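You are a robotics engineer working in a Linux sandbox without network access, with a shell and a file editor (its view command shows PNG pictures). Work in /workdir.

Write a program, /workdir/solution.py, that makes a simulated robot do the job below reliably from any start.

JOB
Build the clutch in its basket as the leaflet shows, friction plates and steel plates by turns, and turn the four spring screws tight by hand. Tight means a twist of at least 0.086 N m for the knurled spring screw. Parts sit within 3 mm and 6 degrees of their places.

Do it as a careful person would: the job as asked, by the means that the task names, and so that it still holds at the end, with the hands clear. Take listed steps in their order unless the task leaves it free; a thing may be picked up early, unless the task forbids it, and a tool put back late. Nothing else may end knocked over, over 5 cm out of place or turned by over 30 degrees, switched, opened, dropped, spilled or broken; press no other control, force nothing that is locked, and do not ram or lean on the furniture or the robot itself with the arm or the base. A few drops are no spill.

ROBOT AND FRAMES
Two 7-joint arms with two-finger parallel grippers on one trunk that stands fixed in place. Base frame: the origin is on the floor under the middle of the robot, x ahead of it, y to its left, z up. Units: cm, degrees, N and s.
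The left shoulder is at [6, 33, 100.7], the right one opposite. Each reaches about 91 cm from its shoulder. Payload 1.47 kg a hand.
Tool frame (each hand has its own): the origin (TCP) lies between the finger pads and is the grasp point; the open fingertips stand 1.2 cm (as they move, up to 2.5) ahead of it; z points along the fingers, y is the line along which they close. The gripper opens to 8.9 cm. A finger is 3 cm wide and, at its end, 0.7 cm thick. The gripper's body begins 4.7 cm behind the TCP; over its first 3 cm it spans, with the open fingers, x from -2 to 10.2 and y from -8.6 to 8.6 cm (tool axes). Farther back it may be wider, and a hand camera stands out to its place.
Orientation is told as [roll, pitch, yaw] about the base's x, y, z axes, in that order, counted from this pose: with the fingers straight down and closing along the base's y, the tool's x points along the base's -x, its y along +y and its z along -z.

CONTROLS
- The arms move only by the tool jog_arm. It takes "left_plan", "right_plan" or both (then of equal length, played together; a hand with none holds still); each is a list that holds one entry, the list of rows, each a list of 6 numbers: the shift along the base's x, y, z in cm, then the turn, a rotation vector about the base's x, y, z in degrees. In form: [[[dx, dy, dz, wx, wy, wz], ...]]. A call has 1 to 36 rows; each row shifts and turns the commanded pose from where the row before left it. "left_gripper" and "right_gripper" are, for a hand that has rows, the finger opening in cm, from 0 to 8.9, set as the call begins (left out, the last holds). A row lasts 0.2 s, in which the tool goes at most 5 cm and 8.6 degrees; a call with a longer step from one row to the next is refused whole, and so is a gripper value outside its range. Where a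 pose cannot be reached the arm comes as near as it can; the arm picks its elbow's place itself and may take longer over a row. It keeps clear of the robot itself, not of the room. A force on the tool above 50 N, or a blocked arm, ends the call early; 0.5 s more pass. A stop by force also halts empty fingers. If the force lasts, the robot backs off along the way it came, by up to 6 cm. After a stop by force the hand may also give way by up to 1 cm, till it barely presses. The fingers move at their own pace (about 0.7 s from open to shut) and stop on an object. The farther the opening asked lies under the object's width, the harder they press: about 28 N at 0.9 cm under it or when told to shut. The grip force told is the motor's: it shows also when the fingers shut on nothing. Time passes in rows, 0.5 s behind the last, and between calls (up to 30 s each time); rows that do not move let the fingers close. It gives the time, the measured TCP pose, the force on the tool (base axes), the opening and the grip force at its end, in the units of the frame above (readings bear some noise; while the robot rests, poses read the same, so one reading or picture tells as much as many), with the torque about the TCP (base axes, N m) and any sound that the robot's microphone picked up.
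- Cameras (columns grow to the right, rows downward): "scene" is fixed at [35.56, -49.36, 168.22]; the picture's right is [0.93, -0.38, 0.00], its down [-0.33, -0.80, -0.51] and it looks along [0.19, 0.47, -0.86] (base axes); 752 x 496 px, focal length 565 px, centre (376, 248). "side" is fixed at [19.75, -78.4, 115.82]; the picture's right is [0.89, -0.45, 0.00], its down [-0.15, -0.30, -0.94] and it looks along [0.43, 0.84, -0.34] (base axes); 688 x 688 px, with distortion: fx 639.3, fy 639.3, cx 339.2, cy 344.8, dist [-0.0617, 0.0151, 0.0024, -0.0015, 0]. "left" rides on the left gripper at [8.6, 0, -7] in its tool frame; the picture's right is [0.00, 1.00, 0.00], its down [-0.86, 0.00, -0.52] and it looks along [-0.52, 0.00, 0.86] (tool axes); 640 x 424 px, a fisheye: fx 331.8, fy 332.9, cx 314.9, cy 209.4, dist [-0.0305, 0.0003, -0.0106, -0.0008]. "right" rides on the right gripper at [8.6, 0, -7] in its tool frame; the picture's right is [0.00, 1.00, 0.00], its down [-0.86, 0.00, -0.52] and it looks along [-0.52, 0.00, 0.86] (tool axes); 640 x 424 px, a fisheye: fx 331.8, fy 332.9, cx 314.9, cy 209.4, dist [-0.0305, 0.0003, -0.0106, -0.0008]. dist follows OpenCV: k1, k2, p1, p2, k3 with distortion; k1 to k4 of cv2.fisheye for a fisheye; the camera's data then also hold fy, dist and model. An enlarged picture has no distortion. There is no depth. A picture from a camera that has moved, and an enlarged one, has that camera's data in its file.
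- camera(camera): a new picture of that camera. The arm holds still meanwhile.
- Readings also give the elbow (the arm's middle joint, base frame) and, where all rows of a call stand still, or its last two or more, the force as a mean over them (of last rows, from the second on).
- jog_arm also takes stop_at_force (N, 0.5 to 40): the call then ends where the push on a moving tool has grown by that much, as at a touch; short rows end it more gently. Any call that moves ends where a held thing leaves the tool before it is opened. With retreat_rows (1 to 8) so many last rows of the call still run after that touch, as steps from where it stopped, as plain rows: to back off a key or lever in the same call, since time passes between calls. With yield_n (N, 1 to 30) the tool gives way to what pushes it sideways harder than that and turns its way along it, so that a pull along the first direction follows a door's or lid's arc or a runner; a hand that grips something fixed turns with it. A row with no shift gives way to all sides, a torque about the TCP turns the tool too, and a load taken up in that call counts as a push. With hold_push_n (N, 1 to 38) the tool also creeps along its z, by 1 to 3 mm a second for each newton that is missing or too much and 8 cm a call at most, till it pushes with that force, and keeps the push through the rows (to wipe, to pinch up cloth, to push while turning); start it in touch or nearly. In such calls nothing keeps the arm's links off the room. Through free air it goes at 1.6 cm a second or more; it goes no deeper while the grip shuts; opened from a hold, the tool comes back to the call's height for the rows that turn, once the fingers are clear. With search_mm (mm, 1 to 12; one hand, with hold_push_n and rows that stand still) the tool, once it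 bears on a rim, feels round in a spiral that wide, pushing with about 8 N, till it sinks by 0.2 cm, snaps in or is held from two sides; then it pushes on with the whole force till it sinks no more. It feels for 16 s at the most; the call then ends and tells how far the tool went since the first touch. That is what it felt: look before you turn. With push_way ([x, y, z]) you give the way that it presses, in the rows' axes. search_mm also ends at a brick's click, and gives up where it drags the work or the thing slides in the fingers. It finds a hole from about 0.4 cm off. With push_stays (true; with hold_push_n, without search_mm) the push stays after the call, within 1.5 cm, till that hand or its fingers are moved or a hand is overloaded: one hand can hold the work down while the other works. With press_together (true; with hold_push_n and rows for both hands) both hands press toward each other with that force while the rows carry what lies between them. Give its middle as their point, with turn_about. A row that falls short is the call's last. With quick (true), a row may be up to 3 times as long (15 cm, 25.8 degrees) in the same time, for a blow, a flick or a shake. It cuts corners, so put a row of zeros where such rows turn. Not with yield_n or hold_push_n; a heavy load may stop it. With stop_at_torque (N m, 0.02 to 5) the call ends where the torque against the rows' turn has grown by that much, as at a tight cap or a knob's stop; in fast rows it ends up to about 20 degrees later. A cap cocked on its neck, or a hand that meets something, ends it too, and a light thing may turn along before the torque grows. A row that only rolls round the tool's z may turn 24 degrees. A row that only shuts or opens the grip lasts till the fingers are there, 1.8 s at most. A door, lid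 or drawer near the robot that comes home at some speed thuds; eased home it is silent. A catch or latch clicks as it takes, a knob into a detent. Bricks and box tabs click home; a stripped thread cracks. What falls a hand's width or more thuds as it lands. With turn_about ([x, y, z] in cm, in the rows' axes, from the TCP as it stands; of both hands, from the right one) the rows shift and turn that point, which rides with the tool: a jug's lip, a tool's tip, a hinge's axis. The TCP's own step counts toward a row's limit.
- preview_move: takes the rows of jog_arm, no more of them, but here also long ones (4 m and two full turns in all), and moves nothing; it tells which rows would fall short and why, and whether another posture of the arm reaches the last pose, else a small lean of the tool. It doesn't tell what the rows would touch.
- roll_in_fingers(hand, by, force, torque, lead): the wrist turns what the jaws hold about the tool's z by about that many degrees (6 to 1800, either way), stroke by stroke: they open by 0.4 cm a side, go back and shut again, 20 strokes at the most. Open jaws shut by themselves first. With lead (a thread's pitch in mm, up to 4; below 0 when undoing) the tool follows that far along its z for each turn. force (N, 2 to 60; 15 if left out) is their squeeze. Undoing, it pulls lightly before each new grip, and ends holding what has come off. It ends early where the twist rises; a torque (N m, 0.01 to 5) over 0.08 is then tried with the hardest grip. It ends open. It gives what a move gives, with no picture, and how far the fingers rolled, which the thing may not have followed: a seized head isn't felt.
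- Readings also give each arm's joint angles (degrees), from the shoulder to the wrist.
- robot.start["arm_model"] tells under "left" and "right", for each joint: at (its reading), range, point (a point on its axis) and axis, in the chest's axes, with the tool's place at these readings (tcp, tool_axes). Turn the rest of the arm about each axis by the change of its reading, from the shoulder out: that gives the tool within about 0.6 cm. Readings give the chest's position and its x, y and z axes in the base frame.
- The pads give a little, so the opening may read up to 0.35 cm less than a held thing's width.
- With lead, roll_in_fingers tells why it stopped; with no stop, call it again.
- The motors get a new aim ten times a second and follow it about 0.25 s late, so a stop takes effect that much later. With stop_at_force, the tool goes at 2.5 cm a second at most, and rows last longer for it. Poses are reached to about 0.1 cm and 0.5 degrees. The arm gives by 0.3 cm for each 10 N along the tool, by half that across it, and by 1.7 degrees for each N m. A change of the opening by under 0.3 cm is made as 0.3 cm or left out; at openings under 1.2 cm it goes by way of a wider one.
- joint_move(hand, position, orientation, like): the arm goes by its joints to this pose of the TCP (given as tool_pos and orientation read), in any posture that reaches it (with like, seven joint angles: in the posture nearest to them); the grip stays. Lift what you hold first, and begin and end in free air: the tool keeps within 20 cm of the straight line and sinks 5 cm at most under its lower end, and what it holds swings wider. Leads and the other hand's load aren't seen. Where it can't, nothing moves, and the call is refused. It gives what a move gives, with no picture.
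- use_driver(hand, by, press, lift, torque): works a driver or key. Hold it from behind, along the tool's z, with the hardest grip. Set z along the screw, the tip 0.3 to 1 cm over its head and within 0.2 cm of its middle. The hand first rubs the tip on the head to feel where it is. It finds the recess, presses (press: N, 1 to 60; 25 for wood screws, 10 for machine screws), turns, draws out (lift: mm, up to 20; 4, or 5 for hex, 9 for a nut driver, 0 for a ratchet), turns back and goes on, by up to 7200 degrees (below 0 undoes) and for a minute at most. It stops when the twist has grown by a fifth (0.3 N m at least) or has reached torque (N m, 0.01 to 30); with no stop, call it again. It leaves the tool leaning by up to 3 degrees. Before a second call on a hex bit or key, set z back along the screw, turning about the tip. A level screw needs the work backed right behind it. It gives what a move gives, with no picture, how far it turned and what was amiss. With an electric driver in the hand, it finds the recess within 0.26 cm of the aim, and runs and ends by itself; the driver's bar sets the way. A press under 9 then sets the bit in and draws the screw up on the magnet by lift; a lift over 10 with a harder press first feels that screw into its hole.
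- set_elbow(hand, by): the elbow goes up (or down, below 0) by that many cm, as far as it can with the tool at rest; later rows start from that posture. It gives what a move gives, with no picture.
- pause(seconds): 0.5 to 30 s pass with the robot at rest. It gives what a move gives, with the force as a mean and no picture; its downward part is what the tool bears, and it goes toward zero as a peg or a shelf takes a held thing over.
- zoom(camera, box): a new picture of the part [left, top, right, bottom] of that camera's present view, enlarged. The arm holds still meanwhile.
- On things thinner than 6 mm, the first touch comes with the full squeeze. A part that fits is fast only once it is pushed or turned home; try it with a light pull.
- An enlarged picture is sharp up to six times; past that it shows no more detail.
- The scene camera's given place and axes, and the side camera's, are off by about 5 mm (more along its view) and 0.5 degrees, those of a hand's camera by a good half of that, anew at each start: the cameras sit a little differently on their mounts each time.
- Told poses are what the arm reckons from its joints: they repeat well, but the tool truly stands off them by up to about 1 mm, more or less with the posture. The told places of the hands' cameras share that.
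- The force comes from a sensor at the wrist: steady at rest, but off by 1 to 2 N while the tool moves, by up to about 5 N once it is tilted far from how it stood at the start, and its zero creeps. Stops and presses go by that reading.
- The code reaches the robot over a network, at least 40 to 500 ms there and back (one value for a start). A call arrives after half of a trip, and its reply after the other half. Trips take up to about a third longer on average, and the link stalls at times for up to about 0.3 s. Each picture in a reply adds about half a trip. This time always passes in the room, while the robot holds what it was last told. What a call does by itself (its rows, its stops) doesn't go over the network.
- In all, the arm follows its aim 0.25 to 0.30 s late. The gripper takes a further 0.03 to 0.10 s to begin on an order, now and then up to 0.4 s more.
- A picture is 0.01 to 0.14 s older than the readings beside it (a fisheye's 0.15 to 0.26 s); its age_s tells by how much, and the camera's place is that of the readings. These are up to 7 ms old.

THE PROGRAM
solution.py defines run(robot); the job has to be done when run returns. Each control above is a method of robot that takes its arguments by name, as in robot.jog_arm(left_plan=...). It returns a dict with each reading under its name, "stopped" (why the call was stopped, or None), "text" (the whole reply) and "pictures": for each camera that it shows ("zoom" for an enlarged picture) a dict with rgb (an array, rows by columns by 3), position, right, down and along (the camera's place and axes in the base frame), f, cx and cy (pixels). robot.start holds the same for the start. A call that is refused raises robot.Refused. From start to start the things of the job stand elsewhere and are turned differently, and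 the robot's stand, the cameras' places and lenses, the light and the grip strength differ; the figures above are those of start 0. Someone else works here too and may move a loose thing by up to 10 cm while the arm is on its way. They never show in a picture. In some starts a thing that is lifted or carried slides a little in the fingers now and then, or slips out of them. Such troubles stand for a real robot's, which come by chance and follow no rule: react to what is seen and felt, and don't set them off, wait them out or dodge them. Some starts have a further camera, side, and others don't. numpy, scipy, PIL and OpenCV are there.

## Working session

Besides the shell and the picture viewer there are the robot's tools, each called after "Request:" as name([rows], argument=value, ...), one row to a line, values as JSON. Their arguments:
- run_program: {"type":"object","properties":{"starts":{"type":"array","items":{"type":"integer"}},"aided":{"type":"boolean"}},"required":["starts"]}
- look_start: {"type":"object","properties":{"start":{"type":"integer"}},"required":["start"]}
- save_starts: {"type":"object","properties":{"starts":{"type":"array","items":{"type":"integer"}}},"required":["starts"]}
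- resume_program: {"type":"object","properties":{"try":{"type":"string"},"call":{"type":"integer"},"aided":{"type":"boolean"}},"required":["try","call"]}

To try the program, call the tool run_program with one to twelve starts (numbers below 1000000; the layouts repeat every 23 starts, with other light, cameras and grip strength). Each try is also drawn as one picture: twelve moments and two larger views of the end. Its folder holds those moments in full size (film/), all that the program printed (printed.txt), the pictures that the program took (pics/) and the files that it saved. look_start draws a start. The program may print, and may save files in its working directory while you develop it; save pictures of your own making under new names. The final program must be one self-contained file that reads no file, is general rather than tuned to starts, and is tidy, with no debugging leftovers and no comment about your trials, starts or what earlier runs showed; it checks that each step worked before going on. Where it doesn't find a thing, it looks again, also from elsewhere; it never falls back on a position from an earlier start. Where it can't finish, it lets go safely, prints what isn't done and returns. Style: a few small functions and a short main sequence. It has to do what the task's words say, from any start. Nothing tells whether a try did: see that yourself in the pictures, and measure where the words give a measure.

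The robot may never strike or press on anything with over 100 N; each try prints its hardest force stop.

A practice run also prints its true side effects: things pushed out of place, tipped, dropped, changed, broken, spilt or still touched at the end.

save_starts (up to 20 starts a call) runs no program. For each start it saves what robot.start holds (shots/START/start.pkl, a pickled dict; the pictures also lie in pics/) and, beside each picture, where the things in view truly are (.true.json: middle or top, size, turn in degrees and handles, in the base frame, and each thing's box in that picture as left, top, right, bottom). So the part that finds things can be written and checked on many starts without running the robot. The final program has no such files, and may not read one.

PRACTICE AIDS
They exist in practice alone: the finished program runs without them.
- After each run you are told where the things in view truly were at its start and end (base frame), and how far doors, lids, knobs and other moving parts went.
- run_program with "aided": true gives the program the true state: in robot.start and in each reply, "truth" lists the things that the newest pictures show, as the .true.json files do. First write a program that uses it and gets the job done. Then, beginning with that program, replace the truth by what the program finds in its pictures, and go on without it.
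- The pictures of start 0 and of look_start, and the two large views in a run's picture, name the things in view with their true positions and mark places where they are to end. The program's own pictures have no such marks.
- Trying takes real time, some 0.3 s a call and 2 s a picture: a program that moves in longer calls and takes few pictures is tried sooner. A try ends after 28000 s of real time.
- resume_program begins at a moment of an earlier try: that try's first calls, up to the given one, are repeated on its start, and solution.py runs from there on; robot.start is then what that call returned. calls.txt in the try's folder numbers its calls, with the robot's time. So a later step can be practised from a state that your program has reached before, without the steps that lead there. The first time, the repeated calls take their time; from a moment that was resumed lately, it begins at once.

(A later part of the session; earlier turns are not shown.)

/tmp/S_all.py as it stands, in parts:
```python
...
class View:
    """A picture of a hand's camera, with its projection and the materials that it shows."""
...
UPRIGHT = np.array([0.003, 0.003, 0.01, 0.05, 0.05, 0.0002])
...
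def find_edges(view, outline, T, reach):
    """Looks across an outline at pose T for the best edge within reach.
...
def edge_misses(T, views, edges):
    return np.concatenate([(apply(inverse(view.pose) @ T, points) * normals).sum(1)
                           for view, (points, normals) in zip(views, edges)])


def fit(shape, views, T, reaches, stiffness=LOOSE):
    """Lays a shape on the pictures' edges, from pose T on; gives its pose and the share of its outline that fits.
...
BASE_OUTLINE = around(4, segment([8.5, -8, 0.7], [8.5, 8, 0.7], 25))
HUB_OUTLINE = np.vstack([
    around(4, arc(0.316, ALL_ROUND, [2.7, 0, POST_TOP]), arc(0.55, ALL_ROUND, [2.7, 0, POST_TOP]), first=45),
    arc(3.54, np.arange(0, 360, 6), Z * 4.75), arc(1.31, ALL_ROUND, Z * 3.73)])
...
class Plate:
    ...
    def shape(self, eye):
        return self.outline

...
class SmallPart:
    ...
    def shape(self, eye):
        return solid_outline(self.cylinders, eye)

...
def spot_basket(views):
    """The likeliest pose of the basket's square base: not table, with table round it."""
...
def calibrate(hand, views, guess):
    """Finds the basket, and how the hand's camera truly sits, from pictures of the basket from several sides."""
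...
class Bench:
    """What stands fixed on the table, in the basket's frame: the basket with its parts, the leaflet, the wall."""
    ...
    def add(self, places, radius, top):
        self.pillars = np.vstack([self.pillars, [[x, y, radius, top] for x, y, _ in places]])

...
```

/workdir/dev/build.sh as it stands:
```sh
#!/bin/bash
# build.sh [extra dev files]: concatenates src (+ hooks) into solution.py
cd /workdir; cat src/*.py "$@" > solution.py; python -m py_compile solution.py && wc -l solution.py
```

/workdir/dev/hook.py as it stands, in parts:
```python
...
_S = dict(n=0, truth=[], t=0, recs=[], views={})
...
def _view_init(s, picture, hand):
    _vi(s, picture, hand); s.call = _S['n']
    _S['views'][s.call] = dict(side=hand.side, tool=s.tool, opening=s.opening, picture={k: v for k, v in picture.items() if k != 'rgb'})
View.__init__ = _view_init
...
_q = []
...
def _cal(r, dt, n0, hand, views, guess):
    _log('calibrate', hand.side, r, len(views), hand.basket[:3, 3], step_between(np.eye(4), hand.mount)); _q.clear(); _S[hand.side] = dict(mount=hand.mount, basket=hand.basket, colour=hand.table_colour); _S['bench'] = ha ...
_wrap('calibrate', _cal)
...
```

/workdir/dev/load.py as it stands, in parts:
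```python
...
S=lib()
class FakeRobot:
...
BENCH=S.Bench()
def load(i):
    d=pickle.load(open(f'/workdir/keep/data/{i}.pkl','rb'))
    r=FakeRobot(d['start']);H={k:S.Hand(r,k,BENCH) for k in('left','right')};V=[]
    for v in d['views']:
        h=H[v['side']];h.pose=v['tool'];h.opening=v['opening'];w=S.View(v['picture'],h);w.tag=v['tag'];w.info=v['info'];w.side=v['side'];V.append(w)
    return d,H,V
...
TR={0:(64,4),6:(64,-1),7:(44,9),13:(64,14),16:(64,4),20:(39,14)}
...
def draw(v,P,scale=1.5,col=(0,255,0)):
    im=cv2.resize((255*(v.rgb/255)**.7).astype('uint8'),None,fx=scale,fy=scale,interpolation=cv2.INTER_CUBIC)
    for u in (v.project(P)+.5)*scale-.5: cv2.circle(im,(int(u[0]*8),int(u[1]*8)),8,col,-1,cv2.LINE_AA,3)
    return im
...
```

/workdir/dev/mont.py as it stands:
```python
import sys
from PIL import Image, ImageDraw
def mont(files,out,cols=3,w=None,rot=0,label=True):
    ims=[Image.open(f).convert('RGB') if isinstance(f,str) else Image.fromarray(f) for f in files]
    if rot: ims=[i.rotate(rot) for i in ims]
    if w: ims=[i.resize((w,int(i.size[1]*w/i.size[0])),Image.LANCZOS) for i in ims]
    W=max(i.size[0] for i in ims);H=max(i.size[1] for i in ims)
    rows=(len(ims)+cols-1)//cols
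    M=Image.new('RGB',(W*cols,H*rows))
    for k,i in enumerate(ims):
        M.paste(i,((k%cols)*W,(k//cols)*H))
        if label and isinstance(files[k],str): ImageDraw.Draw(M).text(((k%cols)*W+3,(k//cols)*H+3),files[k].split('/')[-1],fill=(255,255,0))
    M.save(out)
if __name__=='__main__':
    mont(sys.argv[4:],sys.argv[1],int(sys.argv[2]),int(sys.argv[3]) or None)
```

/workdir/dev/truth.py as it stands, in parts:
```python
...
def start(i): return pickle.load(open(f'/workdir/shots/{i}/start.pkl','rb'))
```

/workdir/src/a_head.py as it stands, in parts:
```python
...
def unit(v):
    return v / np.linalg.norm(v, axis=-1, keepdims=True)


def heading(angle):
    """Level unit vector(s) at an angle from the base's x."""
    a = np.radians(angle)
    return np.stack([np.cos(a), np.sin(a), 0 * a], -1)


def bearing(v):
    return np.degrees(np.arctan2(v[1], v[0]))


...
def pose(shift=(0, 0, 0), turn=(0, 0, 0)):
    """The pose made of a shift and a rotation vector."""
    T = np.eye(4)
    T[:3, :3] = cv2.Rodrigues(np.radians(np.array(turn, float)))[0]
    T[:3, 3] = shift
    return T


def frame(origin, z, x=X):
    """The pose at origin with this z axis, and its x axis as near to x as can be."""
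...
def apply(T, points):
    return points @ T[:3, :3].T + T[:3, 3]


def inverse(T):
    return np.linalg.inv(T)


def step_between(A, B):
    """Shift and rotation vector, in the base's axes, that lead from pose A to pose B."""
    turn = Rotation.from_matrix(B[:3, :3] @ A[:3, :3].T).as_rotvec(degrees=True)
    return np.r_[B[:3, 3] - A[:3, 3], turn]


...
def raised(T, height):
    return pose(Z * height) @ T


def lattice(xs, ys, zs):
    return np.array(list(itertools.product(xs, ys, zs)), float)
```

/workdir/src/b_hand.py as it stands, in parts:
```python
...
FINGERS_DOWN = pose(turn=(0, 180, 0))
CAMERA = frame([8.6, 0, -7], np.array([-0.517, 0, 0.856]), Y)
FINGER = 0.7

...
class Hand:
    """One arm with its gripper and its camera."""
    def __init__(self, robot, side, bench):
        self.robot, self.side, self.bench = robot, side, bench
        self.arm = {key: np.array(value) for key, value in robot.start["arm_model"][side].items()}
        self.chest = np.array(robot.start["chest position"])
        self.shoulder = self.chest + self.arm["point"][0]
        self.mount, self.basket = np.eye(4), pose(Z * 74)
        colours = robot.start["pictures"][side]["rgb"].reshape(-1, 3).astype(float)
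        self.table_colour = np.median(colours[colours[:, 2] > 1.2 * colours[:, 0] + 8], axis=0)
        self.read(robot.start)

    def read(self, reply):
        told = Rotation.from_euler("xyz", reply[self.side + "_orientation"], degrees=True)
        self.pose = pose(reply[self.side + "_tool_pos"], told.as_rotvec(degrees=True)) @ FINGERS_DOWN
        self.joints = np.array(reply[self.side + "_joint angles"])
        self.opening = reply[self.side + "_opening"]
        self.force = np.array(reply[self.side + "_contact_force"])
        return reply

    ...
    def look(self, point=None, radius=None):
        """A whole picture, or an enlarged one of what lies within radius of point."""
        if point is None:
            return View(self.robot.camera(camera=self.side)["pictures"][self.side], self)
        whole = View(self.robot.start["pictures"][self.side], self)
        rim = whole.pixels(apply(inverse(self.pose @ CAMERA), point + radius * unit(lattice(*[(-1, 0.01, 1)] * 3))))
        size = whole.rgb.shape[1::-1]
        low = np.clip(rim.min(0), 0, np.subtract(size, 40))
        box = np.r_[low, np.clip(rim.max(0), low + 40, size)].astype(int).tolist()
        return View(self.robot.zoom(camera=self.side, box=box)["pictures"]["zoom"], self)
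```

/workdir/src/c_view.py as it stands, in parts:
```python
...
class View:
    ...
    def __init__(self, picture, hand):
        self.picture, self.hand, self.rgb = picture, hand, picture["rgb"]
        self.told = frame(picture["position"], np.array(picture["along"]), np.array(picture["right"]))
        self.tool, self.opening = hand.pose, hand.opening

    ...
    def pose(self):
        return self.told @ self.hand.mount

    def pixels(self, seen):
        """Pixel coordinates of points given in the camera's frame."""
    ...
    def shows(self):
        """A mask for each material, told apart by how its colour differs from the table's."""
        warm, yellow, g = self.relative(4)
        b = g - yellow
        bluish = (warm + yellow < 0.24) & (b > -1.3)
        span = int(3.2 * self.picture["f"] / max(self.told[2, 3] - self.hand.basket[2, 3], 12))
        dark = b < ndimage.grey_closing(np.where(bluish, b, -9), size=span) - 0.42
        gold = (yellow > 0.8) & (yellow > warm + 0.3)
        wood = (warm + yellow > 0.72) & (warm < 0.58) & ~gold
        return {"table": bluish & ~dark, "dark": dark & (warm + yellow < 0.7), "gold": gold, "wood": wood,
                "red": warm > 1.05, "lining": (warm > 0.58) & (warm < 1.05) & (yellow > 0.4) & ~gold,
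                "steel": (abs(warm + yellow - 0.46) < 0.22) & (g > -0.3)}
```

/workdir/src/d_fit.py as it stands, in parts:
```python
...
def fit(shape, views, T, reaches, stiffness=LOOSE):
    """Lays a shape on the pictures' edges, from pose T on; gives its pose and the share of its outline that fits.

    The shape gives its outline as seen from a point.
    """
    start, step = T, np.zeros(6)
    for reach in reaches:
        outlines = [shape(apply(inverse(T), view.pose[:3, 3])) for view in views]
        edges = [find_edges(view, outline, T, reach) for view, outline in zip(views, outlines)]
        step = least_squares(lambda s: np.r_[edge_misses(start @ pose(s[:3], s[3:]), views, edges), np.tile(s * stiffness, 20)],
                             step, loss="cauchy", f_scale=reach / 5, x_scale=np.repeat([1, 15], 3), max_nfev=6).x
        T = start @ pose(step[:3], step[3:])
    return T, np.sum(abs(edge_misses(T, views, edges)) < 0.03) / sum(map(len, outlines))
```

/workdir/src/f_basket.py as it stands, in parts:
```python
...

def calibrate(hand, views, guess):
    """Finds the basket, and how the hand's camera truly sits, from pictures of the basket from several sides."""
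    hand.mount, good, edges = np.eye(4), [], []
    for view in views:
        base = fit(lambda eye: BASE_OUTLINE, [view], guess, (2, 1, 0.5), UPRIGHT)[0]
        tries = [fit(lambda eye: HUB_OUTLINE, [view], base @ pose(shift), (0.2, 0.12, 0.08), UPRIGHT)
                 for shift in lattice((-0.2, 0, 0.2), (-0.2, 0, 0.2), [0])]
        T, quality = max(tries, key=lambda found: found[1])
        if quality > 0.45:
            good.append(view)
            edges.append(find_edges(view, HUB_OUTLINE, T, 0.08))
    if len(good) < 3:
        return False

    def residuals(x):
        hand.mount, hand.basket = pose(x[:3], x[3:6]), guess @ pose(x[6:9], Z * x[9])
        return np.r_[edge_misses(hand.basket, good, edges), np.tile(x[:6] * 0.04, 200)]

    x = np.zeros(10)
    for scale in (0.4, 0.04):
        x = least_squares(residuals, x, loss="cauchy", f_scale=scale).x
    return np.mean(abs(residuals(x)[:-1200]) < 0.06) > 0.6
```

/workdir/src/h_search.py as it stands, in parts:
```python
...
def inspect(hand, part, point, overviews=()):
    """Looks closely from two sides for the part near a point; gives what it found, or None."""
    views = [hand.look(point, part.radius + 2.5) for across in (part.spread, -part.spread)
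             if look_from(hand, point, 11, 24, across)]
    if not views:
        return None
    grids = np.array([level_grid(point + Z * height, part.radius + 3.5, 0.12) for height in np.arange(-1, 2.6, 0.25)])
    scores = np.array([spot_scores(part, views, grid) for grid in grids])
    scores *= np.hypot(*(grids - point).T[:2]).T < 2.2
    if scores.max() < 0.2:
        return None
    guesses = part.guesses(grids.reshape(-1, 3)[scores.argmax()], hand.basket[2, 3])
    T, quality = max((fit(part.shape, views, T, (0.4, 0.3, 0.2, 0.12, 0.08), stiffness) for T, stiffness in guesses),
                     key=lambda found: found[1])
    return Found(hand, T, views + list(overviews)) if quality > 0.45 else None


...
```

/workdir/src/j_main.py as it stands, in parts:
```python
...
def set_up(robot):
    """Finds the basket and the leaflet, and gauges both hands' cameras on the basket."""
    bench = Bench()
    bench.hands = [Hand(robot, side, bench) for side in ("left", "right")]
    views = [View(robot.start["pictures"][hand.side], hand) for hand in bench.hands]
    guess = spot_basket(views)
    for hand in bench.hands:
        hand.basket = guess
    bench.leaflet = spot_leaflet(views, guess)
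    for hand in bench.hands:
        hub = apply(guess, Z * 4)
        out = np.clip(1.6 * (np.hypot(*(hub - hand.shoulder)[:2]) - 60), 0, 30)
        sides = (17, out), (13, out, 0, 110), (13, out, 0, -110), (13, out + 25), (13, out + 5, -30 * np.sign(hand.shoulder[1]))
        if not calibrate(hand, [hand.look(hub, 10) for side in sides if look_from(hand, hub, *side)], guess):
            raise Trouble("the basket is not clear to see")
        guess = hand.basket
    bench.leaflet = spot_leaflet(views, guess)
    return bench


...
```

Request:
run_program(starts=[0], aided=true)

```text
start 0: the program ran to its end; ended at 48 s after 16 calls; force stops 0; side effects: none; picture: runs/017_start0/film.png
truly, at the start (base frame, cm): brown friction plate middle [54.0, 25.2, 75.5], turned -90.0 degrees; plain steel plate middle [53.5, -17.6, 75.5], turned -80.0 degrees; brown friction plate middle [54.0, 40.6, 75.5], turned -72.0 degrees; plain steel plate middle [53.4, -32.6, 75.5], turned -58.0 degrees; brown friction plate middle [69.5, 25.2, 75.5], turned -54.0 degrees; red pressure plate middle [65.3, 47.3, 75.9], turned 125.0 degrees; clutch spring middle [50.9, -2.7, 75.1], turned -34.0 degrees; clutch spring middle [64.1, -22.2, 75.1], turned 165.0 degrees; clutch spring middle [66.3, -27.8, 75.1], turned 68.0 degrees; clutch spring middle [63.6, -33.6, 75.1], turned -62.0 degrees; knurled spring screw middle [64.0, -9.2, 75.0], turned 67.0 degrees; knurled spring screw middle [74.3, -19.3, 76.0], turned -89.0 degrees; knurled spring screw middle [82.6, -24.8, 75.0], turned 51.0 degrees; knurled spring screw middle [84.9, -20.3, 75.0], turned -17.0 degrees; wooden plate rest middle [53.4, -25.1, 74.7], turned -91.0 degrees; wooden plate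 rest middle [54.0, 32.9, 74.7], turned -90.0 degrees
truly, at the end (base frame, cm): brown friction plate middle [54.0, 25.2, 75.5], turned -90.0 degrees; plain steel plate middle [53.5, -17.6, 75.5], turned -80.0 degrees; brown friction plate middle [54.0, 40.6, 75.5], turned -72.0 degrees; plain steel plate middle [53.4, -32.6, 75.5], turned -58.0 degrees; brown friction plate middle [69.5, 25.2, 75.5], turned -54.0 degrees; red pressure plate middle [65.3, 47.3, 75.9], turned 125.0 degrees; clutch spring middle [50.9, -2.7, 75.1], turned -34.0 degrees; clutch spring middle [64.1, -22.2, 75.1], turned 165.0 degrees; clutch spring middle [66.3, -27.8, 75.1], turned 68.0 degrees; clutch spring middle [63.6, -33.6, 75.1], turned -62.0 degrees; knurled spring screw middle [64.0, -9.2, 75.0], turned 67.0 degrees; knurled spring screw middle [74.3, -19.3, 76.0], turned -89.0 degrees; knurled spring screw middle [82.6, -24.8, 75.0], turned 51.0 degrees; knurled spring screw middle [84.9, -20.3, 75.0], turned -17.0 degrees; leaflet middle [89.1, 6.4, 87.3], turned -89.0 degrees; wooden plate rest middle [69.5, 32.9, 74.7], turned -90.0 degrees
Traceback (most recent call last):
  File "solution.py", line 998, in run
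    try: _run(_Robot(robot))
         ~~~~^^^^^^^^^^^^^^^
  File "solution.py", line 917, in run
    bench = set_up(robot)
  File "solution.py", line 878, in set_up
    raise Trouble("the basket is not clear to see")
<run_path>.Trouble: the basket is not clear to see
```

```bash
cd /workdir; cat runs/017_start0/log.txt | head -30; ls runs/017_start0 runs/017_start0/pics; cat runs/017_start0/calls.txt | cut -c1-150 | head -20; python dev/mont.py /tmp/v/a.png 5 350 runs/017_start0/pics/*zoom.png
```

```text
[3 15s]    set_elbow ['right hand out of reach, approached as far as the arm can: row 1']
[5 22s]    set_elbow ['left hand out of reach, approached as far as the arm can: row 1']
[8 29s]    set_elbow ['left hand out of reach, approached as far as the arm can: row 1']
[16 47s] calibrate left False 5 [64.47  4.19 73.61] [-0.46 -0.02 -0.02 -0.02 -0.18 -0.04]
[16 47s] Traceback (most recent call last):
  File "solution.py", line 998, in run
    try: _run(_Robot(robot))
         ~~~~^^^^^^^^^^^^^^^
  File "solution.py", line 917, in run
    bench = set_up(robot)
  File "solution.py", line 878, in set_up
    raise Trouble("the basket is not clear to see")
<run_path>.Trouble: the basket is not clear to see

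runs/017_start0:
calls.txt
film
film.png
log.txt
pics
printed.txt
recs.pkl
solution.py

runs/017_start0/pics:
000_left.json
000_left.png
000_right.json
000_right.png
000_scene.json
000_scene.png
000_side.json
000_side.png
008_zoom.json
008_zoom.png
012_zoom.json
012_zoom.png
016_zoom.json
016_zoom.png
019_zoom.json
019_zoom.png
021_zoom.json
021_zoom.png
1 10.3 s jog_arm
2 13.8 s jog_arm
3 15.1 s set_elbow
4 21.2 s jog_arm
5 22.3 s set_elbow
6 22.4 s zoom
7 28.1 s jog_arm
8 29.1 s set_elbow
9 29.3 s zoom
10 37.4 s jog_arm
11 38.3 s jog_arm
12 38.4 s zoom
13 43.6 s jog_arm
14 43.7 s zoom
15 47.3 s jog_arm
16 47.5 s zoom
```

View /tmp/v/a.png

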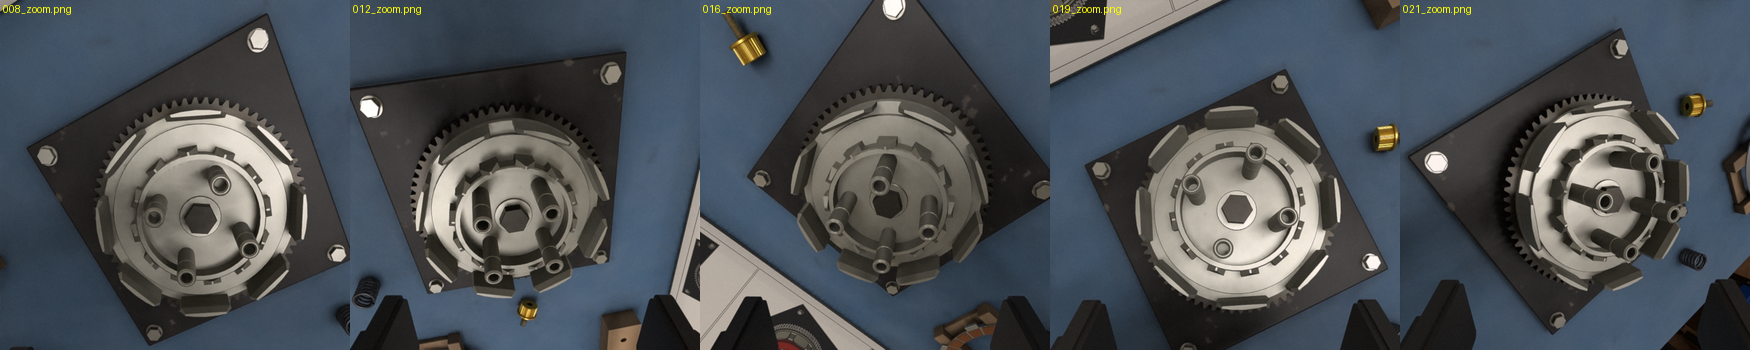

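```bash
cd /workdir/dev; cat >> load.py <<'E'
from PIL import Image
import os
class Run:
    """views of a hooked run: R.view(call), R.between(n0,n1), R.recs"""
    def __init__(s,name):
        s.dir=name if os.path.isdir(name) else '/workdir/runs/'+name
        d=s.d=pickle.load(open(s.dir+'/recs.pkl','rb'));s.recs=d['recs']
        import json
        st=dict(d['model']);st['pictures']={k:dict(json.load(open(f'{s.dir}/pics/000_{k}.json')),rgb=np.array(Image.open(f'{s.dir}/pics/000_{k}.png').convert('RGB'))) for k in('left','right')}
        s.bench=S.Bench();s.robot=FakeRobot(st);s.H={k:S.Hand(s.robot,k,s.bench) for k in('left','right')};s.bench.hands=list(s.H.values())
        if d['leaflet'] is not None: s.bench.leaflet=d['leaflet']
        for k,h in s.H.items():
            if d[k]: h.mount,h.basket=d[k]['mount'],d[k]['basket']
        s.calls=sorted(c for c in d['views'] if c>0);s.files=dict(zip(s.calls,[f for f in sorted(glob.glob(s.dir+'/pics/*.png'),key=lambda f:int(os.path.basename(f).split('_')[0])) if '/000_' not in f]))
    def view(s,c):
        v=s.d['views'][c];h=s.H[v['side']];h.pose,h.opening=v['tool'],v['opening']
        w=S.View(dict(v['picture'],rgb=np.array(Image.open(s.files[c]).convert('RGB'))),h);w.call=c;return w
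    def between(s,a,b): return [s.view(c) for c in s.calls if a<c<=b]
PARTS={p.name:p for p in (S.FRICTION,S.STEEL,S.PRESSURE,S.SPRING,S.SCREW)}
def show(v,part,T,scale=1,col=(0,255,0)): return draw(v,S.apply(T,part.shape(S.apply(S.inverse(T),v.pose[:3,3]))[:,:3]),scale,col)
E
python - <<'E'
from load import *
R=Run('017_start0');h=R.H['left'];V=R.between(0,99)
sv=[]
for k in R.H:
    x=R.H[k];x.read(R.robot.start);x.mount=np.eye(4);x.basket=S.pose(S.Z*74);sv.append(S.View(R.robot.start['pictures'][k],x))
g=S.spot_basket(sv);print(g[:3,3],S.bearing(g[:3,0]))
for v in V:
    base=S.fit(lambda e:S.BASE_OUTLINE,[v],g,(2,1,.5),S.UPRIGHT)
    tries=[S.fit(lambda e:S.HUB_OUTLINE,[v],base[0]@S.pose(s),(.2,.12,.08),S.UPRIGHT) for s in S.lattice((-.2,0,.2),(-.2,0,.2),[0])]
    T,q=max(tries,key=lambda f:f[1]);print(v.call,base[0][:3,3],'%.2f'%base[1],T[:3,3],'%.2f'%q,v.picture['age_s'], S.step_between(v.tool@S.CAMERA,v.told))
E
```

```text
Traceback (most recent call last):
  File "<stdin>", line 2, in <module>
  File "/workdir/dev/load.py", line 51, in between
    def between(s,a,b): return [s.view(c) for c in s.calls if a<c<=b]
                                ~~~~~~^^^
  File "/workdir/dev/load.py", line 50, in view
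    w=S.View(dict(v['picture'],rgb=np.array(Image.open(s.files[c]).convert('RGB'))),h);w.call=c;return w
                                                       ~~~~~~~^^^
KeyError: 12
```

```bash
cd /workdir/dev; python - <<'E'
from load import *
R=Run('017_start0');print(R.calls,R.files, {c:(v['picture'].get('f'),v['side']) for c,v in R.d['views'].items()})
E
ls /workdir/runs/017_start0/pics
```

```text
[5, 6, 8, 9, 11, 12, 13, 14, 15, 16] {5: '/workdir/runs/017_start0/pics/008_zoom.png', 6: '/workdir/runs/017_start0/pics/012_zoom.png', 8: '/workdir/runs/017_start0/pics/016_zoom.png', 9: '/workdir/runs/017_start0/pics/019_zoom.png', 11: '/workdir/runs/017_start0/pics/021_zoom.png'} {0: (331.8, 'right'), 5: (331.8, 'left'), 6: (713.4, 'left'), 8: (331.8, 'left'), 9: (557.2, 'left'), 11: (331.8, 'left'), 12: (543.7, 'left'), 13: (331.8, 'left'), 14: (569.6, 'left'), 15: (331.8, 'left'), 16: (567.5, 'left')}
000_left.json
000_left.png
000_right.json
000_right.png
000_scene.json
000_scene.png
000_side.json
000_side.png
008_zoom.json
008_zoom.png
012_zoom.json
012_zoom.png
016_zoom.json
016_zoom.png
019_zoom.json
019_zoom.png
021_zoom.json
021_zoom.png
```

```bash
cd /workdir/dev; python - <<'E'
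s=open('hook.py').read()
s=s.replace("    _S['views'][s.call] =","    if picture is not hand.robot.start['pictures'][hand.side]: _S['views'][s.call] =")
open('hook.py','w').write(s)
import pickle
p='/workdir/runs/017_start0/recs.pkl';d=pickle.load(open(p,'rb'));d['views']={c:v for c,v in d['views'].items() if v['picture']['f']!=331.8};pickle.dump(d,open(p,'wb'))
E
python - <<'E'
from load import *
R=Run('017_start0');h=R.H['left'];V=R.between(0,99)
sv=[]
for k in R.H:
    x=R.H[k];x.read(R.robot.start);x.mount=np.eye(4);x.basket=S.pose(S.Z*74);sv.append(S.View(R.robot.start['pictures'][k],x))
g=S.spot_basket(sv);print(g[:3,3],S.bearing(g[:3,0]))
for v in V:
    base=S.fit(lambda e:S.BASE_OUTLINE,[v],g,(2,1,.5),S.UPRIGHT)
    tries=[S.fit(lambda e:S.HUB_OUTLINE,[v],base[0]@S.pose(s),(.2,.12,.08),S.UPRIGHT) for s in S.lattice((-.2,0,.2),(-.2,0,.2),[0])]
    T,q=max(tries,key=lambda f:f[1]);print(v.call,base[0][:3,3],'%.2f'%base[1],T[:3,3],'%.2f'%q,v.picture['age_s'], S.step_between(v.tool@S.CAMERA,v.told))
E
```

```text
[65.2  4.2 72. ] 0.0
6 [63.84  3.49 71.88] 0.52 [63.69  3.68 72.1 ] 0.51 0.189 [ 0.    0.11 -0.06 -0.03 -0.02  0.  ]
9 [65.22  3.59 71.66] 0.52 [65.36  3.48 71.84] 0.56 0.179 [ 0.01  0.14 -0.05 -0.03  0.03  0.02]
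12 [64.07  4.55 73.51] 0.66 [64.09  4.56 73.55] 0.86 0.191 [ 0.01  0.12 -0.09 -0.03  0.06  0.02]
14 [64.76  4.37 71.45] 0.53 [64.58  4.12 71.45] 0.40 0.205 [ 0.04  0.11 -0.05 -0.05  0.01 -0.02]
16 [63.5   3.84 71.39] 0.56 [63.42  3.77 71.76] 0.43 0.192 [ 0.06  0.12 -0.06 -0.06  0.04 -0.01]
```

```bash
cd /workdir/dev; python - <<'E'
from load import *
for i in (0,13,16):
    d,H,V=load(i)
    for k in H:
        D=np.array([S.step_between(v.tool@S.CAMERA,v.told) for v in V if v.side==k]);print(i,k,D.mean(0),D.std(0))
        st=d['start'];h=S.Hand(FakeRobot(st),k,BENCH);v=S.View(st['pictures'][k],h);print('   start',S.step_between(v.tool@S.CAMERA,v.told))
d,H,V=load(0)
for v in V[:12]: print(v.side,v.tool[:3,3],S.step_between(v.tool@S.CAMERA,v.told))
E
grep -h position /workdir/runs/017_start0/pics/008_zoom.json -A4 | head
```

```text
0 left [ 0.03  0.11 -0.07 -0.06  0.05  0.02] [0.02 0.03 0.01 0.03 0.02 0.04]
   start [-0.01  0.12 -0.09 -0.02  0.01  0.01]
0 right [ 0.03 -0.04  0.01 -0.05  0.05 -0.  ] [0.02 0.02 0.02 0.02 0.02 0.04]
   start [ 0.   -0.05  0.01 -0.02 -0.02  0.03]
13 left [-0.07  0.06 -0.05  0.05 -0.04 -0.01] [0.01 0.01 0.02 0.02 0.02 0.03]
   start [-0.15  0.04 -0.08  0.05 -0.07  0.05]
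13 right [ 0.06 -0.01  0.01  0.04 -0.04  0.  ] [0.02 0.02 0.02 0.04 0.03 0.03]
   start [ 0.   -0.03  0.03 -0.   -0.06  0.02]
16 left [-0.08  0.06 -0.06 -0.    0.08  0.06] [0.02 0.01 0.01 0.03 0.02 0.04]
   start [-0.12  0.03 -0.09 -0.04  0.04  0.05]
16 right [ 0.08 -0.01  0.01 -0.02  0.08  0.07] [0.02 0.02 0.02 0.03 0.04 0.03]
   start [-0.   -0.03 -0.01 -0.06  0.05  0.06]
left [ 57.25  30.65 101.68] [ 0.05  0.14 -0.05 -0.08  0.05  0.01]
left [61.79  5.44 94.86] [ 0.02  0.1  -0.06 -0.01  0.02 -0.04]
left [62.3   5.3  91.01] [-0.    0.16 -0.08 -0.07  0.07  0.06]
left [62.33  5.3  90.95] [ 0.01  0.1  -0.09 -0.02  0.01  0.07]
left [57.55  7.74 89.07] [ 0.02  0.08 -0.06 -0.04  0.06 -0.05]
left [64.17 11.51 88.98] [ 0.06  0.08 -0.09 -0.04  0.09  0.02]
left [48.38 26.05 86.96] [ 0.05  0.15 -0.06 -0.05  0.06  0.06]
left [48.38 26.05 86.96] [ 0.05  0.15 -0.06 -0.06  0.06  0.06]
left [46.31 19.39 86.97] [ 0.04  0.09 -0.07 -0.03  0.07 -0.02]
left [59.71 46.01 87.39] [ 0.03  0.08 -0.08 -0.08  0.03  0.03]
left [59.71 46.01 87.39] [ 0.03  0.08 -0.07 -0.09  0.02  0.03]
left [60.42 38.9  87.37] [ 0.02  0.1  -0.08 -0.09  0.04  0.01]
{"position": [69.33, 2.3, 101.01], "right": [-0.4388, -0.8986, 0.0038], "down": [-0.8325, 0.4081, 0.3746], "along": [-0.3382, 0.1613, -0.9272], "f": 713.4, "cx": 339.0, "cy": 499.6, "age_s": 0.189}
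```

```bash
cd /workdir/dev; python - <<'E'
from load import *
for i in (0,13,16):
  for mode in (0,1):
    d,H,V=load(i)
    for k,h in H.items():
        vs=[v for v in V if v.side==k and v.tag=='basket']
        if mode:
            for v in vs: v.told=v.tool@S.CAMERA
        S.calibrate(h,vs,S.pose([*TR[i],74]))
        E=[S.find_edges(v,S.HUB_OUTLINE,h.basket,.08) for v in vs]
        per=np.array([S.fit(lambda e:S.HUB_OUTLINE,[v],h.basket,(.1,.08),np.array([.003,.003,.5,.05,.05,.0002]))[0][:2,3]-h.basket[:2,3] for v in vs])
        print(i,'tool' if mode else 'told',k,h.basket[:3,3]-[*TR[i],74],'mount',S.step_between(np.eye(4),h.mount),'spread %.3f'%np.sqrt((per**2).sum(1).mean()))
E
```

```text
0 told left [ 0.    0.12 -0.06] mount [-0.26 -0.14 -0.46 -0.14 -0.1   0.05] spread 0.017
0 told right [-0.01 -0.06 -0.  ] mount [ 0.33 -0.03 -0.48 -0.05 -0.08  0.05] spread 0.027
0 tool left [0.01 0.02 0.03] mount [-0.24 -0.15 -0.5  -0.14 -0.14 -0.07] spread 0.026
0 tool right [-0.01 -0.01  0.03] mount [ 0.26 -0.04 -0.52 -0.11  0.08 -0.04] spread 0.014
13 told left [-0.09  0.07 -0.11] mount [ 0.    0.04 -0.14 -0.15  0.02  0.05] spread 0.019
13 told right [ 0.08  0.03 -0.05] mount [ 0.19 -0.04 -0.34  0.04 -0.01 -0.01] spread 0.012
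13 tool left [-0.02  0.   -0.07] mount [-0.    0.01 -0.13 -0.2   0.03  0.01] spread 0.017
13 tool right [-0.01 -0.02  0.02] mount [ 0.19 -0.   -0.47  0.07 -0.02 -0.  ] spread 0.018
16 told left [-0.1   0.02 -0.03] mount [ 0.03 -0.01 -0.07  0.05 -0.09  0.09] spread 0.019
16 told right [-0.08  0.03  0.06] mount [-0.29 -0.13 -0.04  0.06 -0.02  0.08] spread 0.017
16 tool left [ 0.03 -0.05 -0.01] mount [ 0.08 -0.06 -0.02  0.01 -0.15 -0.07] spread 0.014
16 tool right [-0.08  0.05  0.03] mount [-0.28 -0.14 -0.03  0.12  0.02  0.12] spread 0.019
```

```bash
cd /workdir; python - <<'E'
def sub(p,a,b):
    s=open(p).read();assert a in s,(p,a);open(p,'w').write(s.replace(a,b))
sub('src/b_hand.py','CAMERA = frame([8.6, 0, -7], np.array([-0.517, 0, 0.856]), Y)\n','')
sub('src/b_hand.py','''        self.mount, self.basket = np.eye(4), pose(Z * 74)
        colours = robot.start["pictures"][side]["rgb"].reshape(-1, 3).astype(float)
        self.table_colour = np.median(colours[colours[:, 2] > 1.2 * colours[:, 0] + 8], axis=0)
        self.read(robot.start)
''','''        self.read(robot.start)
        picture = robot.start["pictures"][side]
        self.camera = inverse(self.pose) @ frame(picture["position"], np.array(picture["along"]), np.array(picture["right"]))
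        colours = picture["rgb"].reshape(-1, 3).astype(float)
        self.table_colour = np.median(colours[colours[:, 2] > 1.2 * colours[:, 0] + 8], axis=0)
        self.first_view = View(picture, self)
        self.basket = raised(self.pose, -35)
''')
sub('src/b_hand.py','''        whole = View(self.robot.start["pictures"][self.side], self)
        rim = whole.pixels(apply(inverse(self.pose @ CAMERA), point + radius * unit(lattice(*[(-1, 0.01, 1)] * 3))))
        size = whole.rgb.shape[1::-1]
''','''        ball = point + radius * unit(lattice(*[(-1, 0.01, 1)] * 3))
        rim = self.first_view.pixels(apply(inverse(self.pose @ self.camera), ball))
        size = self.first_view.rgb.shape[1::-1]
''')
sub('src/c_view.py','''        self.told = frame(picture["position"], np.array(picture["along"]), np.array(picture["right"]))
''','')
sub('src/c_view.py','return self.told @ self.hand.mount','return self.tool @ self.hand.camera')
sub('src/c_view.py','self.told[2, 3]','self.pose[2, 3]')
s=open('src/f_basket.py').read();a=s.index('def calibrate(')
s=s[:a]+'''def calibrate(hand, views, guess):
    """Finds the basket, and how the hand's camera truly sits, from pictures of the basket from several sides."""
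    guess = fit(lambda eye: BASE_OUTLINE, views, guess, (2.5, 2, 1.5, 1, 0.7), UPRIGHT * [1, 1, 0.2, 1, 1, 1])[0]
    told, good, edges = hand.camera, [], []
    for view in views:
        base = fit(lambda eye: BASE_OUTLINE, [view], guess, (1, 0.7, 0.5), UPRIGHT)[0]
        tries = [fit(lambda eye: HUB_OUTLINE, [view], base @ pose(shift), (0.2, 0.12, 0.08), UPRIGHT)
                 for shift in lattice((-0.2, 0, 0.2), (-0.2, 0, 0.2), [0])]
        T, quality = max(tries, key=lambda found: found[1])
        if quality > 0.55:
            good.append(view)
            edges.append(find_edges(view, HUB_OUTLINE, T, 0.08))
    if len(good) < 3:
        return False

    def residuals(x):
        hand.camera, hand.basket = told @ pose(x[:3], x[3:6]), frame(guess[:3, 3] + x[6:9], Z, heading(x[9]))
        return np.r_[edge_misses(hand.basket, good, edges), np.tile(x[:6] * 0.04, 200)]

    x = np.r_[np.zeros(9), bearing(guess[:3, 0])]
    for scale in (0.4, 0.04):
        x = least_squares(residuals, x, loss="cauchy", f_scale=scale).x
    return np.mean(abs(residuals(x)[:-1200]) < 0.06) > 0.6


'''
open('src/f_basket.py','w').write(s)
sub('src/j_main.py','views = [View(robot.start["pictures"][hand.side], hand) for hand in bench.hands]','views = [hand.first_view for hand in bench.hands]')
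sub('dev/hook.py',"step_between(np.eye(4), hand.mount)); _q.clear(); _S[hand.side] = dict(mount=hand.mount,","hand.camera[:3, 3], np.round(sorted(_q)[::-1][:40:4], 2)); _q.clear(); _S[hand.side] = dict(camera=hand.camera,")
sub('dev/load.py',"h.mount,h.basket=d[k]['mount'],d[k]['basket']","h.camera,h.basket=d[k].get('camera',h.camera),d[k]['basket']")
E
cd dev; python - <<'E'
from load import *
R=Run('017_start0');h=R.H['left'];V=R.between(0,99);c=h.camera
for g in ([65.2,4.2,72],[62.5,5,76],[64,2.5,71.5]):
    h.camera=c;print(S.calibrate(h,V,S.pose(g)),h.basket[:3,3],h.camera[:3,3])
for i in (0,13,16):
  d,H,V=load(i)
  for k,h in H.items():
    c=h.camera
    for g in ([1.2,.2,-2],[-1.5,1,2]):
        h.camera=c;print(i,k,S.calibrate(h,[v for v in V if v.side==k and v.tag=='basket'],S.pose(np.add([*TR[i],74],g),S.Z*4)),h.basket[:3,3],h.camera[:3,3])
E
cd ..; dev/build.sh dev/hook.py
```

```text
True [64.    3.99 73.95] [ 9.06 -0.3  -7.23]
True [64.02  4.   73.97] [ 9.01 -0.29 -7.26]
True [64.01  4.   73.95] [ 9.04 -0.29 -7.22]
0 left False [37.95  9.75 74.28] [ 8.61  0.12 -6.91]
0 left True [64.02  4.   73.95] [ 8.99 -0.28 -7.26]
0 right True [63.99  3.99 74.02] [ 8.9   0.28 -7.41]
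0 right True [63.99  4.   74.01] [ 8.91  0.28 -7.39]
13 left True [63.97 14.01 73.93] [ 8.68 -0.01 -7.1 ]
13 left True [63.98 14.01 73.93] [ 8.68 -0.01 -7.1 ]
13 right True [63.99 14.   73.99] [ 8.84  0.19 -7.3 ]
13 right True [64.   13.99 73.99] [ 8.85  0.18 -7.31]
16 left True [64.03  3.95 73.99] [ 8.66  0.1  -6.99]
16 left True [64.03  3.95 73.98] [ 8.67  0.1  -6.97]
16 right True [63.92  4.05 74.02] [ 8.73 -0.28 -6.94]
16 right True [63.92  4.05 74.02] [ 8.73 -0.28 -6.94]
1002 solution.py
```

```bash
cd /workdir; python - <<'E'
def sub(p,a,b):
    s=open(p).read();assert a in s,(p,a);open(p,'w').write(s.replace(a,b))
sub('src/f_basket.py','''    guess = fit(lambda eye: BASE_OUTLINE, views, guess, (2.5, 2, 1.5, 1, 0.7), UPRIGHT * [1, 1, 0.2, 1, 1, 1])[0]
''','''    starts = [(guess @ pose(shift), UPRIGHT) for shift in lattice((-1, 1), (-1, 1), (-2, 0, 2))]
    guess = best_fit(lambda eye: BASE_OUTLINE, views, starts, (2, 1.5, 1, 0.7, 0.5))[0]
''')
sub('src/f_basket.py','''        tries = [fit(lambda eye: HUB_OUTLINE, [view], base @ pose(shift), (0.2, 0.12, 0.08), UPRIGHT)
                 for shift in lattice((-0.2, 0, 0.2), (-0.2, 0, 0.2), [0])]
        T, quality = max(tries, key=lambda found: found[1])
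''','''        starts = [(base @ pose(shift), UPRIGHT) for shift in lattice((-0.2, 0, 0.2), (-0.2, 0, 0.2), [0])]
        T, quality = best_fit(lambda eye: HUB_OUTLINE, [view], starts, (0.2, 0.12, 0.08))
''')
sub('src/d_fit.py','''    return T, np.sum(abs(edge_misses(T, views, edges)) < 0.03) / sum(map(len, outlines))
''','''    return T, np.sum(abs(edge_misses(T, views, edges)) < reach / 2.7) / sum(map(len, outlines))


def best_fit(shape, views, starts, reaches):
    """The best of the fits from several starts, each a pose and a stiffness."""
    return max((fit(shape, views, T, reaches, stiffness) for T, stiffness in starts), key=lambda found: found[1])
''')
sub('src/h_search.py','''    T, quality = max((fit(part.shape, views, T, (0.4, 0.3, 0.2, 0.12, 0.08), stiffness) for T, stiffness in guesses),
                     key=lambda found: found[1])
''','''    T, quality = best_fit(part.shape, views, guesses, (0.4, 0.3, 0.2, 0.12, 0.08))
''')
E
cd dev; python - <<'E'
from load import *
rng=np.random.default_rng(0)
for i in (0,13,16):
  d,H,V=load(i)
  for k,h in H.items():
    c=h.camera;out=[]
    for _ in range(5):
        h.camera=c;ok=S.calibrate(h,[v for v in V if v.side==k and v.tag=='basket'],S.pose(np.add([*TR[i],74],rng.uniform(-1,1,3)*[1.8,1.5,2.5]),S.Z*rng.uniform(-5,5)));out.append((int(ok),round(float(np.linalg.norm(h.basket[:3,3]-[*TR[i],74])),2)))
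    print(i,k,out)
E
cd ..; dev/build.sh dev/hook.py
```

```text
0 left [(1, 0.06), (1, 0.05), (1, 0.04), (1, 0.06), (1, 0.05)]
0 right [(1, 0.02), (1, 0.03), (1, 0.03), (1, 0.01), (1, 0.02)]
13 left [(1, 0.07), (1, 0.06), (1, 0.07), (1, 0.07), (1, 0.08)]
13 right [(1, 0.01), (1, 0.01), (1, 0.02), (1, 0.02), (1, 0.01)]
16 left [(1, 0.06), (1, 0.06), (1, 0.07), (1, 0.06), (1, 0.06)]
16 right [(1, 0.1), (1, 0.1), (1, 0.1), (1, 0.1), (1, 0.1)]
1006 solution.py
```

Request:
run_program(starts=[0], aided=true)

```text
start 0: the program ran to its end; ended at 164 s after 67 calls; force stops 0; side effects: none; picture: runs/018_start0/film.png
truly, at the start (base frame, cm): brown friction plate middle [54.0, 25.2, 75.5], turned -90.0 degrees; plain steel plate middle [53.5, -17.6, 75.5], turned -80.0 degrees; brown friction plate middle [54.0, 40.6, 75.5], turned -72.0 degrees; plain steel plate middle [53.4, -32.6, 75.5], turned -58.0 degrees; brown friction plate middle [69.5, 25.2, 75.5], turned -54.0 degrees; red pressure plate middle [65.3, 47.3, 75.9], turned 125.0 degrees; clutch spring middle [50.9, -2.7, 75.1], turned -34.0 degrees; clutch spring middle [64.1, -22.2, 75.1], turned 165.0 degrees; clutch spring middle [66.3, -27.8, 75.1], turned 68.0 degrees; clutch spring middle [63.6, -33.6, 75.1], turned -62.0 degrees; knurled spring screw middle [64.0, -9.2, 75.0], turned 67.0 degrees; knurled spring screw middle [74.3, -19.3, 76.0], turned -89.0 degrees; knurled spring screw middle [82.6, -24.8, 75.0], turned 51.0 degrees; knurled spring screw middle [84.9, -20.3, 75.0], turned -17.0 degrees; wooden plate rest middle [53.4, -25.1, 74.7], turned -91.0 degrees; wooden plate rest middle [54.0, 32.9, 74.7], turned -90.0 degrees
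truly, at the end (base frame, cm): brown friction plate middle [54.0, 25.2, 75.5], turned -90.0 degrees; plain steel plate middle [53.5, -17.6, 75.5], turned -80.0 degrees; brown friction plate middle [54.0, 40.6, 75.5], turned -72.0 degrees; plain steel plate middle [53.4, -32.6, 75.5], turned -58.0 degrees; brown friction plate middle [64.0, 4.0, 77.7], turned -45.0 degrees; red pressure plate middle [65.3, 47.3, 75.9], turned 125.0 degrees; clutch spring middle [50.9, -2.7, 75.1], turned -34.0 degrees; clutch spring middle [64.1, -22.2, 75.1], turned 165.0 degrees; clutch spring middle [66.3, -27.8, 75.1], turned 68.0 degrees; clutch spring middle [63.6, -33.6, 75.1], turned -62.0 degrees; knurled spring screw middle [64.0, -9.2, 75.0], turned 67.0 degrees; knurled spring screw middle [74.3, -19.3, 76.0], turned -89.0 degrees; knurled spring screw middle [82.6, -24.8, 75.0], turned 51.0 degrees; knurled spring screw middle [84.9, -20.3, 75.0], turned -17.0 degrees; wooden plate rest middle [53.4, -25.1, 74.7], turned -91.0 degrees; drilled screw block middle [74.3, -21.5, 75.1], turned -89.0 degrees
oals(hand, part, found))
                                                       ~~~~~~~~~~^^^^^^^^^^^^^^^^^^^
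  File "solution.py", line 812, in free_goals
    goals += [(abs(turn) / 120 - score.max(), inverse(hand.basket) @ part.lying(place, course + turn))
                                                                     ^^^^^^^^^^
AttributeError: 'SteelPlate' object has no attribute 'lying'
```

```bash
cd /workdir; cut -c1-200 runs/018_start0/log.txt | head -40; python dev/mont.py /tmp/v/a.png 5 380 $(ls runs/018_start0/pics/*.png | tail -10)
```

```text
[3 15s]    set_elbow ['right hand out of reach, approached as far as the arm can: row 1']
[5 22s]    set_elbow ['left hand out of reach, approached as far as the arm can: row 1']
[8 29s]    set_elbow ['left hand out of reach, approached as far as the arm can: row 1']
[16 47s] calibrate left True 5 [64.03  4.   73.97] [ 9.01 -0.31 -7.24] [0.92 0.85 0.85 0.85 0.83 0.78 0.75 0.64 0.62 0.6 ]
[21 65s]    set_elbow ['right hand out of reach, approached as far as the arm can: row 1']
[29 85s]    set_elbow ['right hand out of reach, approached as far as the arm can: row 1']
[30 85s] calibrate right True 5 [63.99  3.98 74.04] [ 8.93  0.3  -7.43] [0.94 0.85 0.85 0.83 0.81 0.77 0.73 0.67 0.65 0.64]
[33 94s] candidates friction plate [[40.0, 33.0], [70.0, 25.0], [40.0, 40.0], [54.0, 41.0], [54.0, 25.0]]
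[37 101s] inspect l friction plate q0.00 ('NONE at', array([40.28, 32.5 , 75.37])) 0.4s
[41 110s]    set_elbow ['left hand out of reach, approached as far as the arm can: row 1']
[42 110s] inspect l friction plate q0.95 [69.49 25.21 75.51] tilt 0 err [-0.01  0.01  0.01] true tilt 0 0.7s
[42 110s] plan l cost 0.0 w6.72 lean 0 goal [0.   0.   5.67] 0.7s
[44 115s]   refit q0.88 moved [-0.01  0.03  0.   -0.18  0.12  0.12] [69.49 25.24 75.51] tilt 0 err [-0.01  0.04  0.01] true tilt 0
[45 119s]   lower off 0.04 F [-0.2  0.   0.1] j [ 1. 46.  8. 83. -7. 51. 12.]
[48 123s]   refit q0.76 moved [ 0.01  0.08  0.24 -0.06  0.11 -0.1 ] [69.52 25.33 80.27] tilt 0 err [ 0.02  0.03 -0.03] true tilt 0
[50 127s]   refit q0.82 moved [-0.02  0.   -0.01 -0.13  0.1   0.  ] [63.97  4.03 83.95] tilt 0 err [-0.03  0.03 -0.05] true tilt 0
[52 133s]   lower off 0.06 F [-0.1 -0.1 -0.1] j [21. 45.  8. 79. -7. 57. 41.]
[58 145s]    set_elbow ['left hand out of reach, approached as far as the arm can: row 1']
[59 145s] inspect l friction plate q0.77 [64.02  4.02 77.7 ] tilt 0 err [0.02 0.02 0.  ] true tilt 0 0.7s
[62 154s] candidates steel plate [[53.0, -18.0], [53.0, -32.0], [86.0, 37.0], [85.0, 31.0], [49.0, -57.0]]
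[66 163s]    set_elbow ['right hand out of reach, approached as far as the arm can: row 1']
[67 163s] inspect r steel plate q1.00 [ 53.54 -17.56  75.47] tilt 0 err [ 0.04  0.04 -0.03] true tilt 0 0.7s
[67 163s] plan r none 0.4s
[67 163s] plan l none 0.4s
[67 163s] Traceback (most recent call last):
  File "solution.py", line 1004, in run
    try: _run(_Robot(robot))
         ~~~~^^^^^^^^^^^^^^^
  File "solution.py", line 925, in run
    build_in(bench, part, pose(Z * top))
    ~~~~~~~~^^^^^^^^^^^^^^^^^^^^^^^^^^^^
  File "solution.py", line 896, in build_in
    hand, goal = move(part, found or search(bench, part), goals)
                 ~~~~^^^^^^^^^^^^^^^^^^^^^^^^^^^^^^^^^^^^^^^^^^^
  File "solution.py", line 860, in move
    way = plan(hand, part, found, goals if direct else free_goals(hand, part, found))
                                                       ~~~~~~~~~~^^^^^^^^^^^^^^^^^^^
  File "solution.py", line 812, in free_goals
    goals += [(abs(turn) / 120 - score.max(), inverse(hand.basket) @ part.lying(place, course + turn))
                                                                     ^^^^^^^^^^
```

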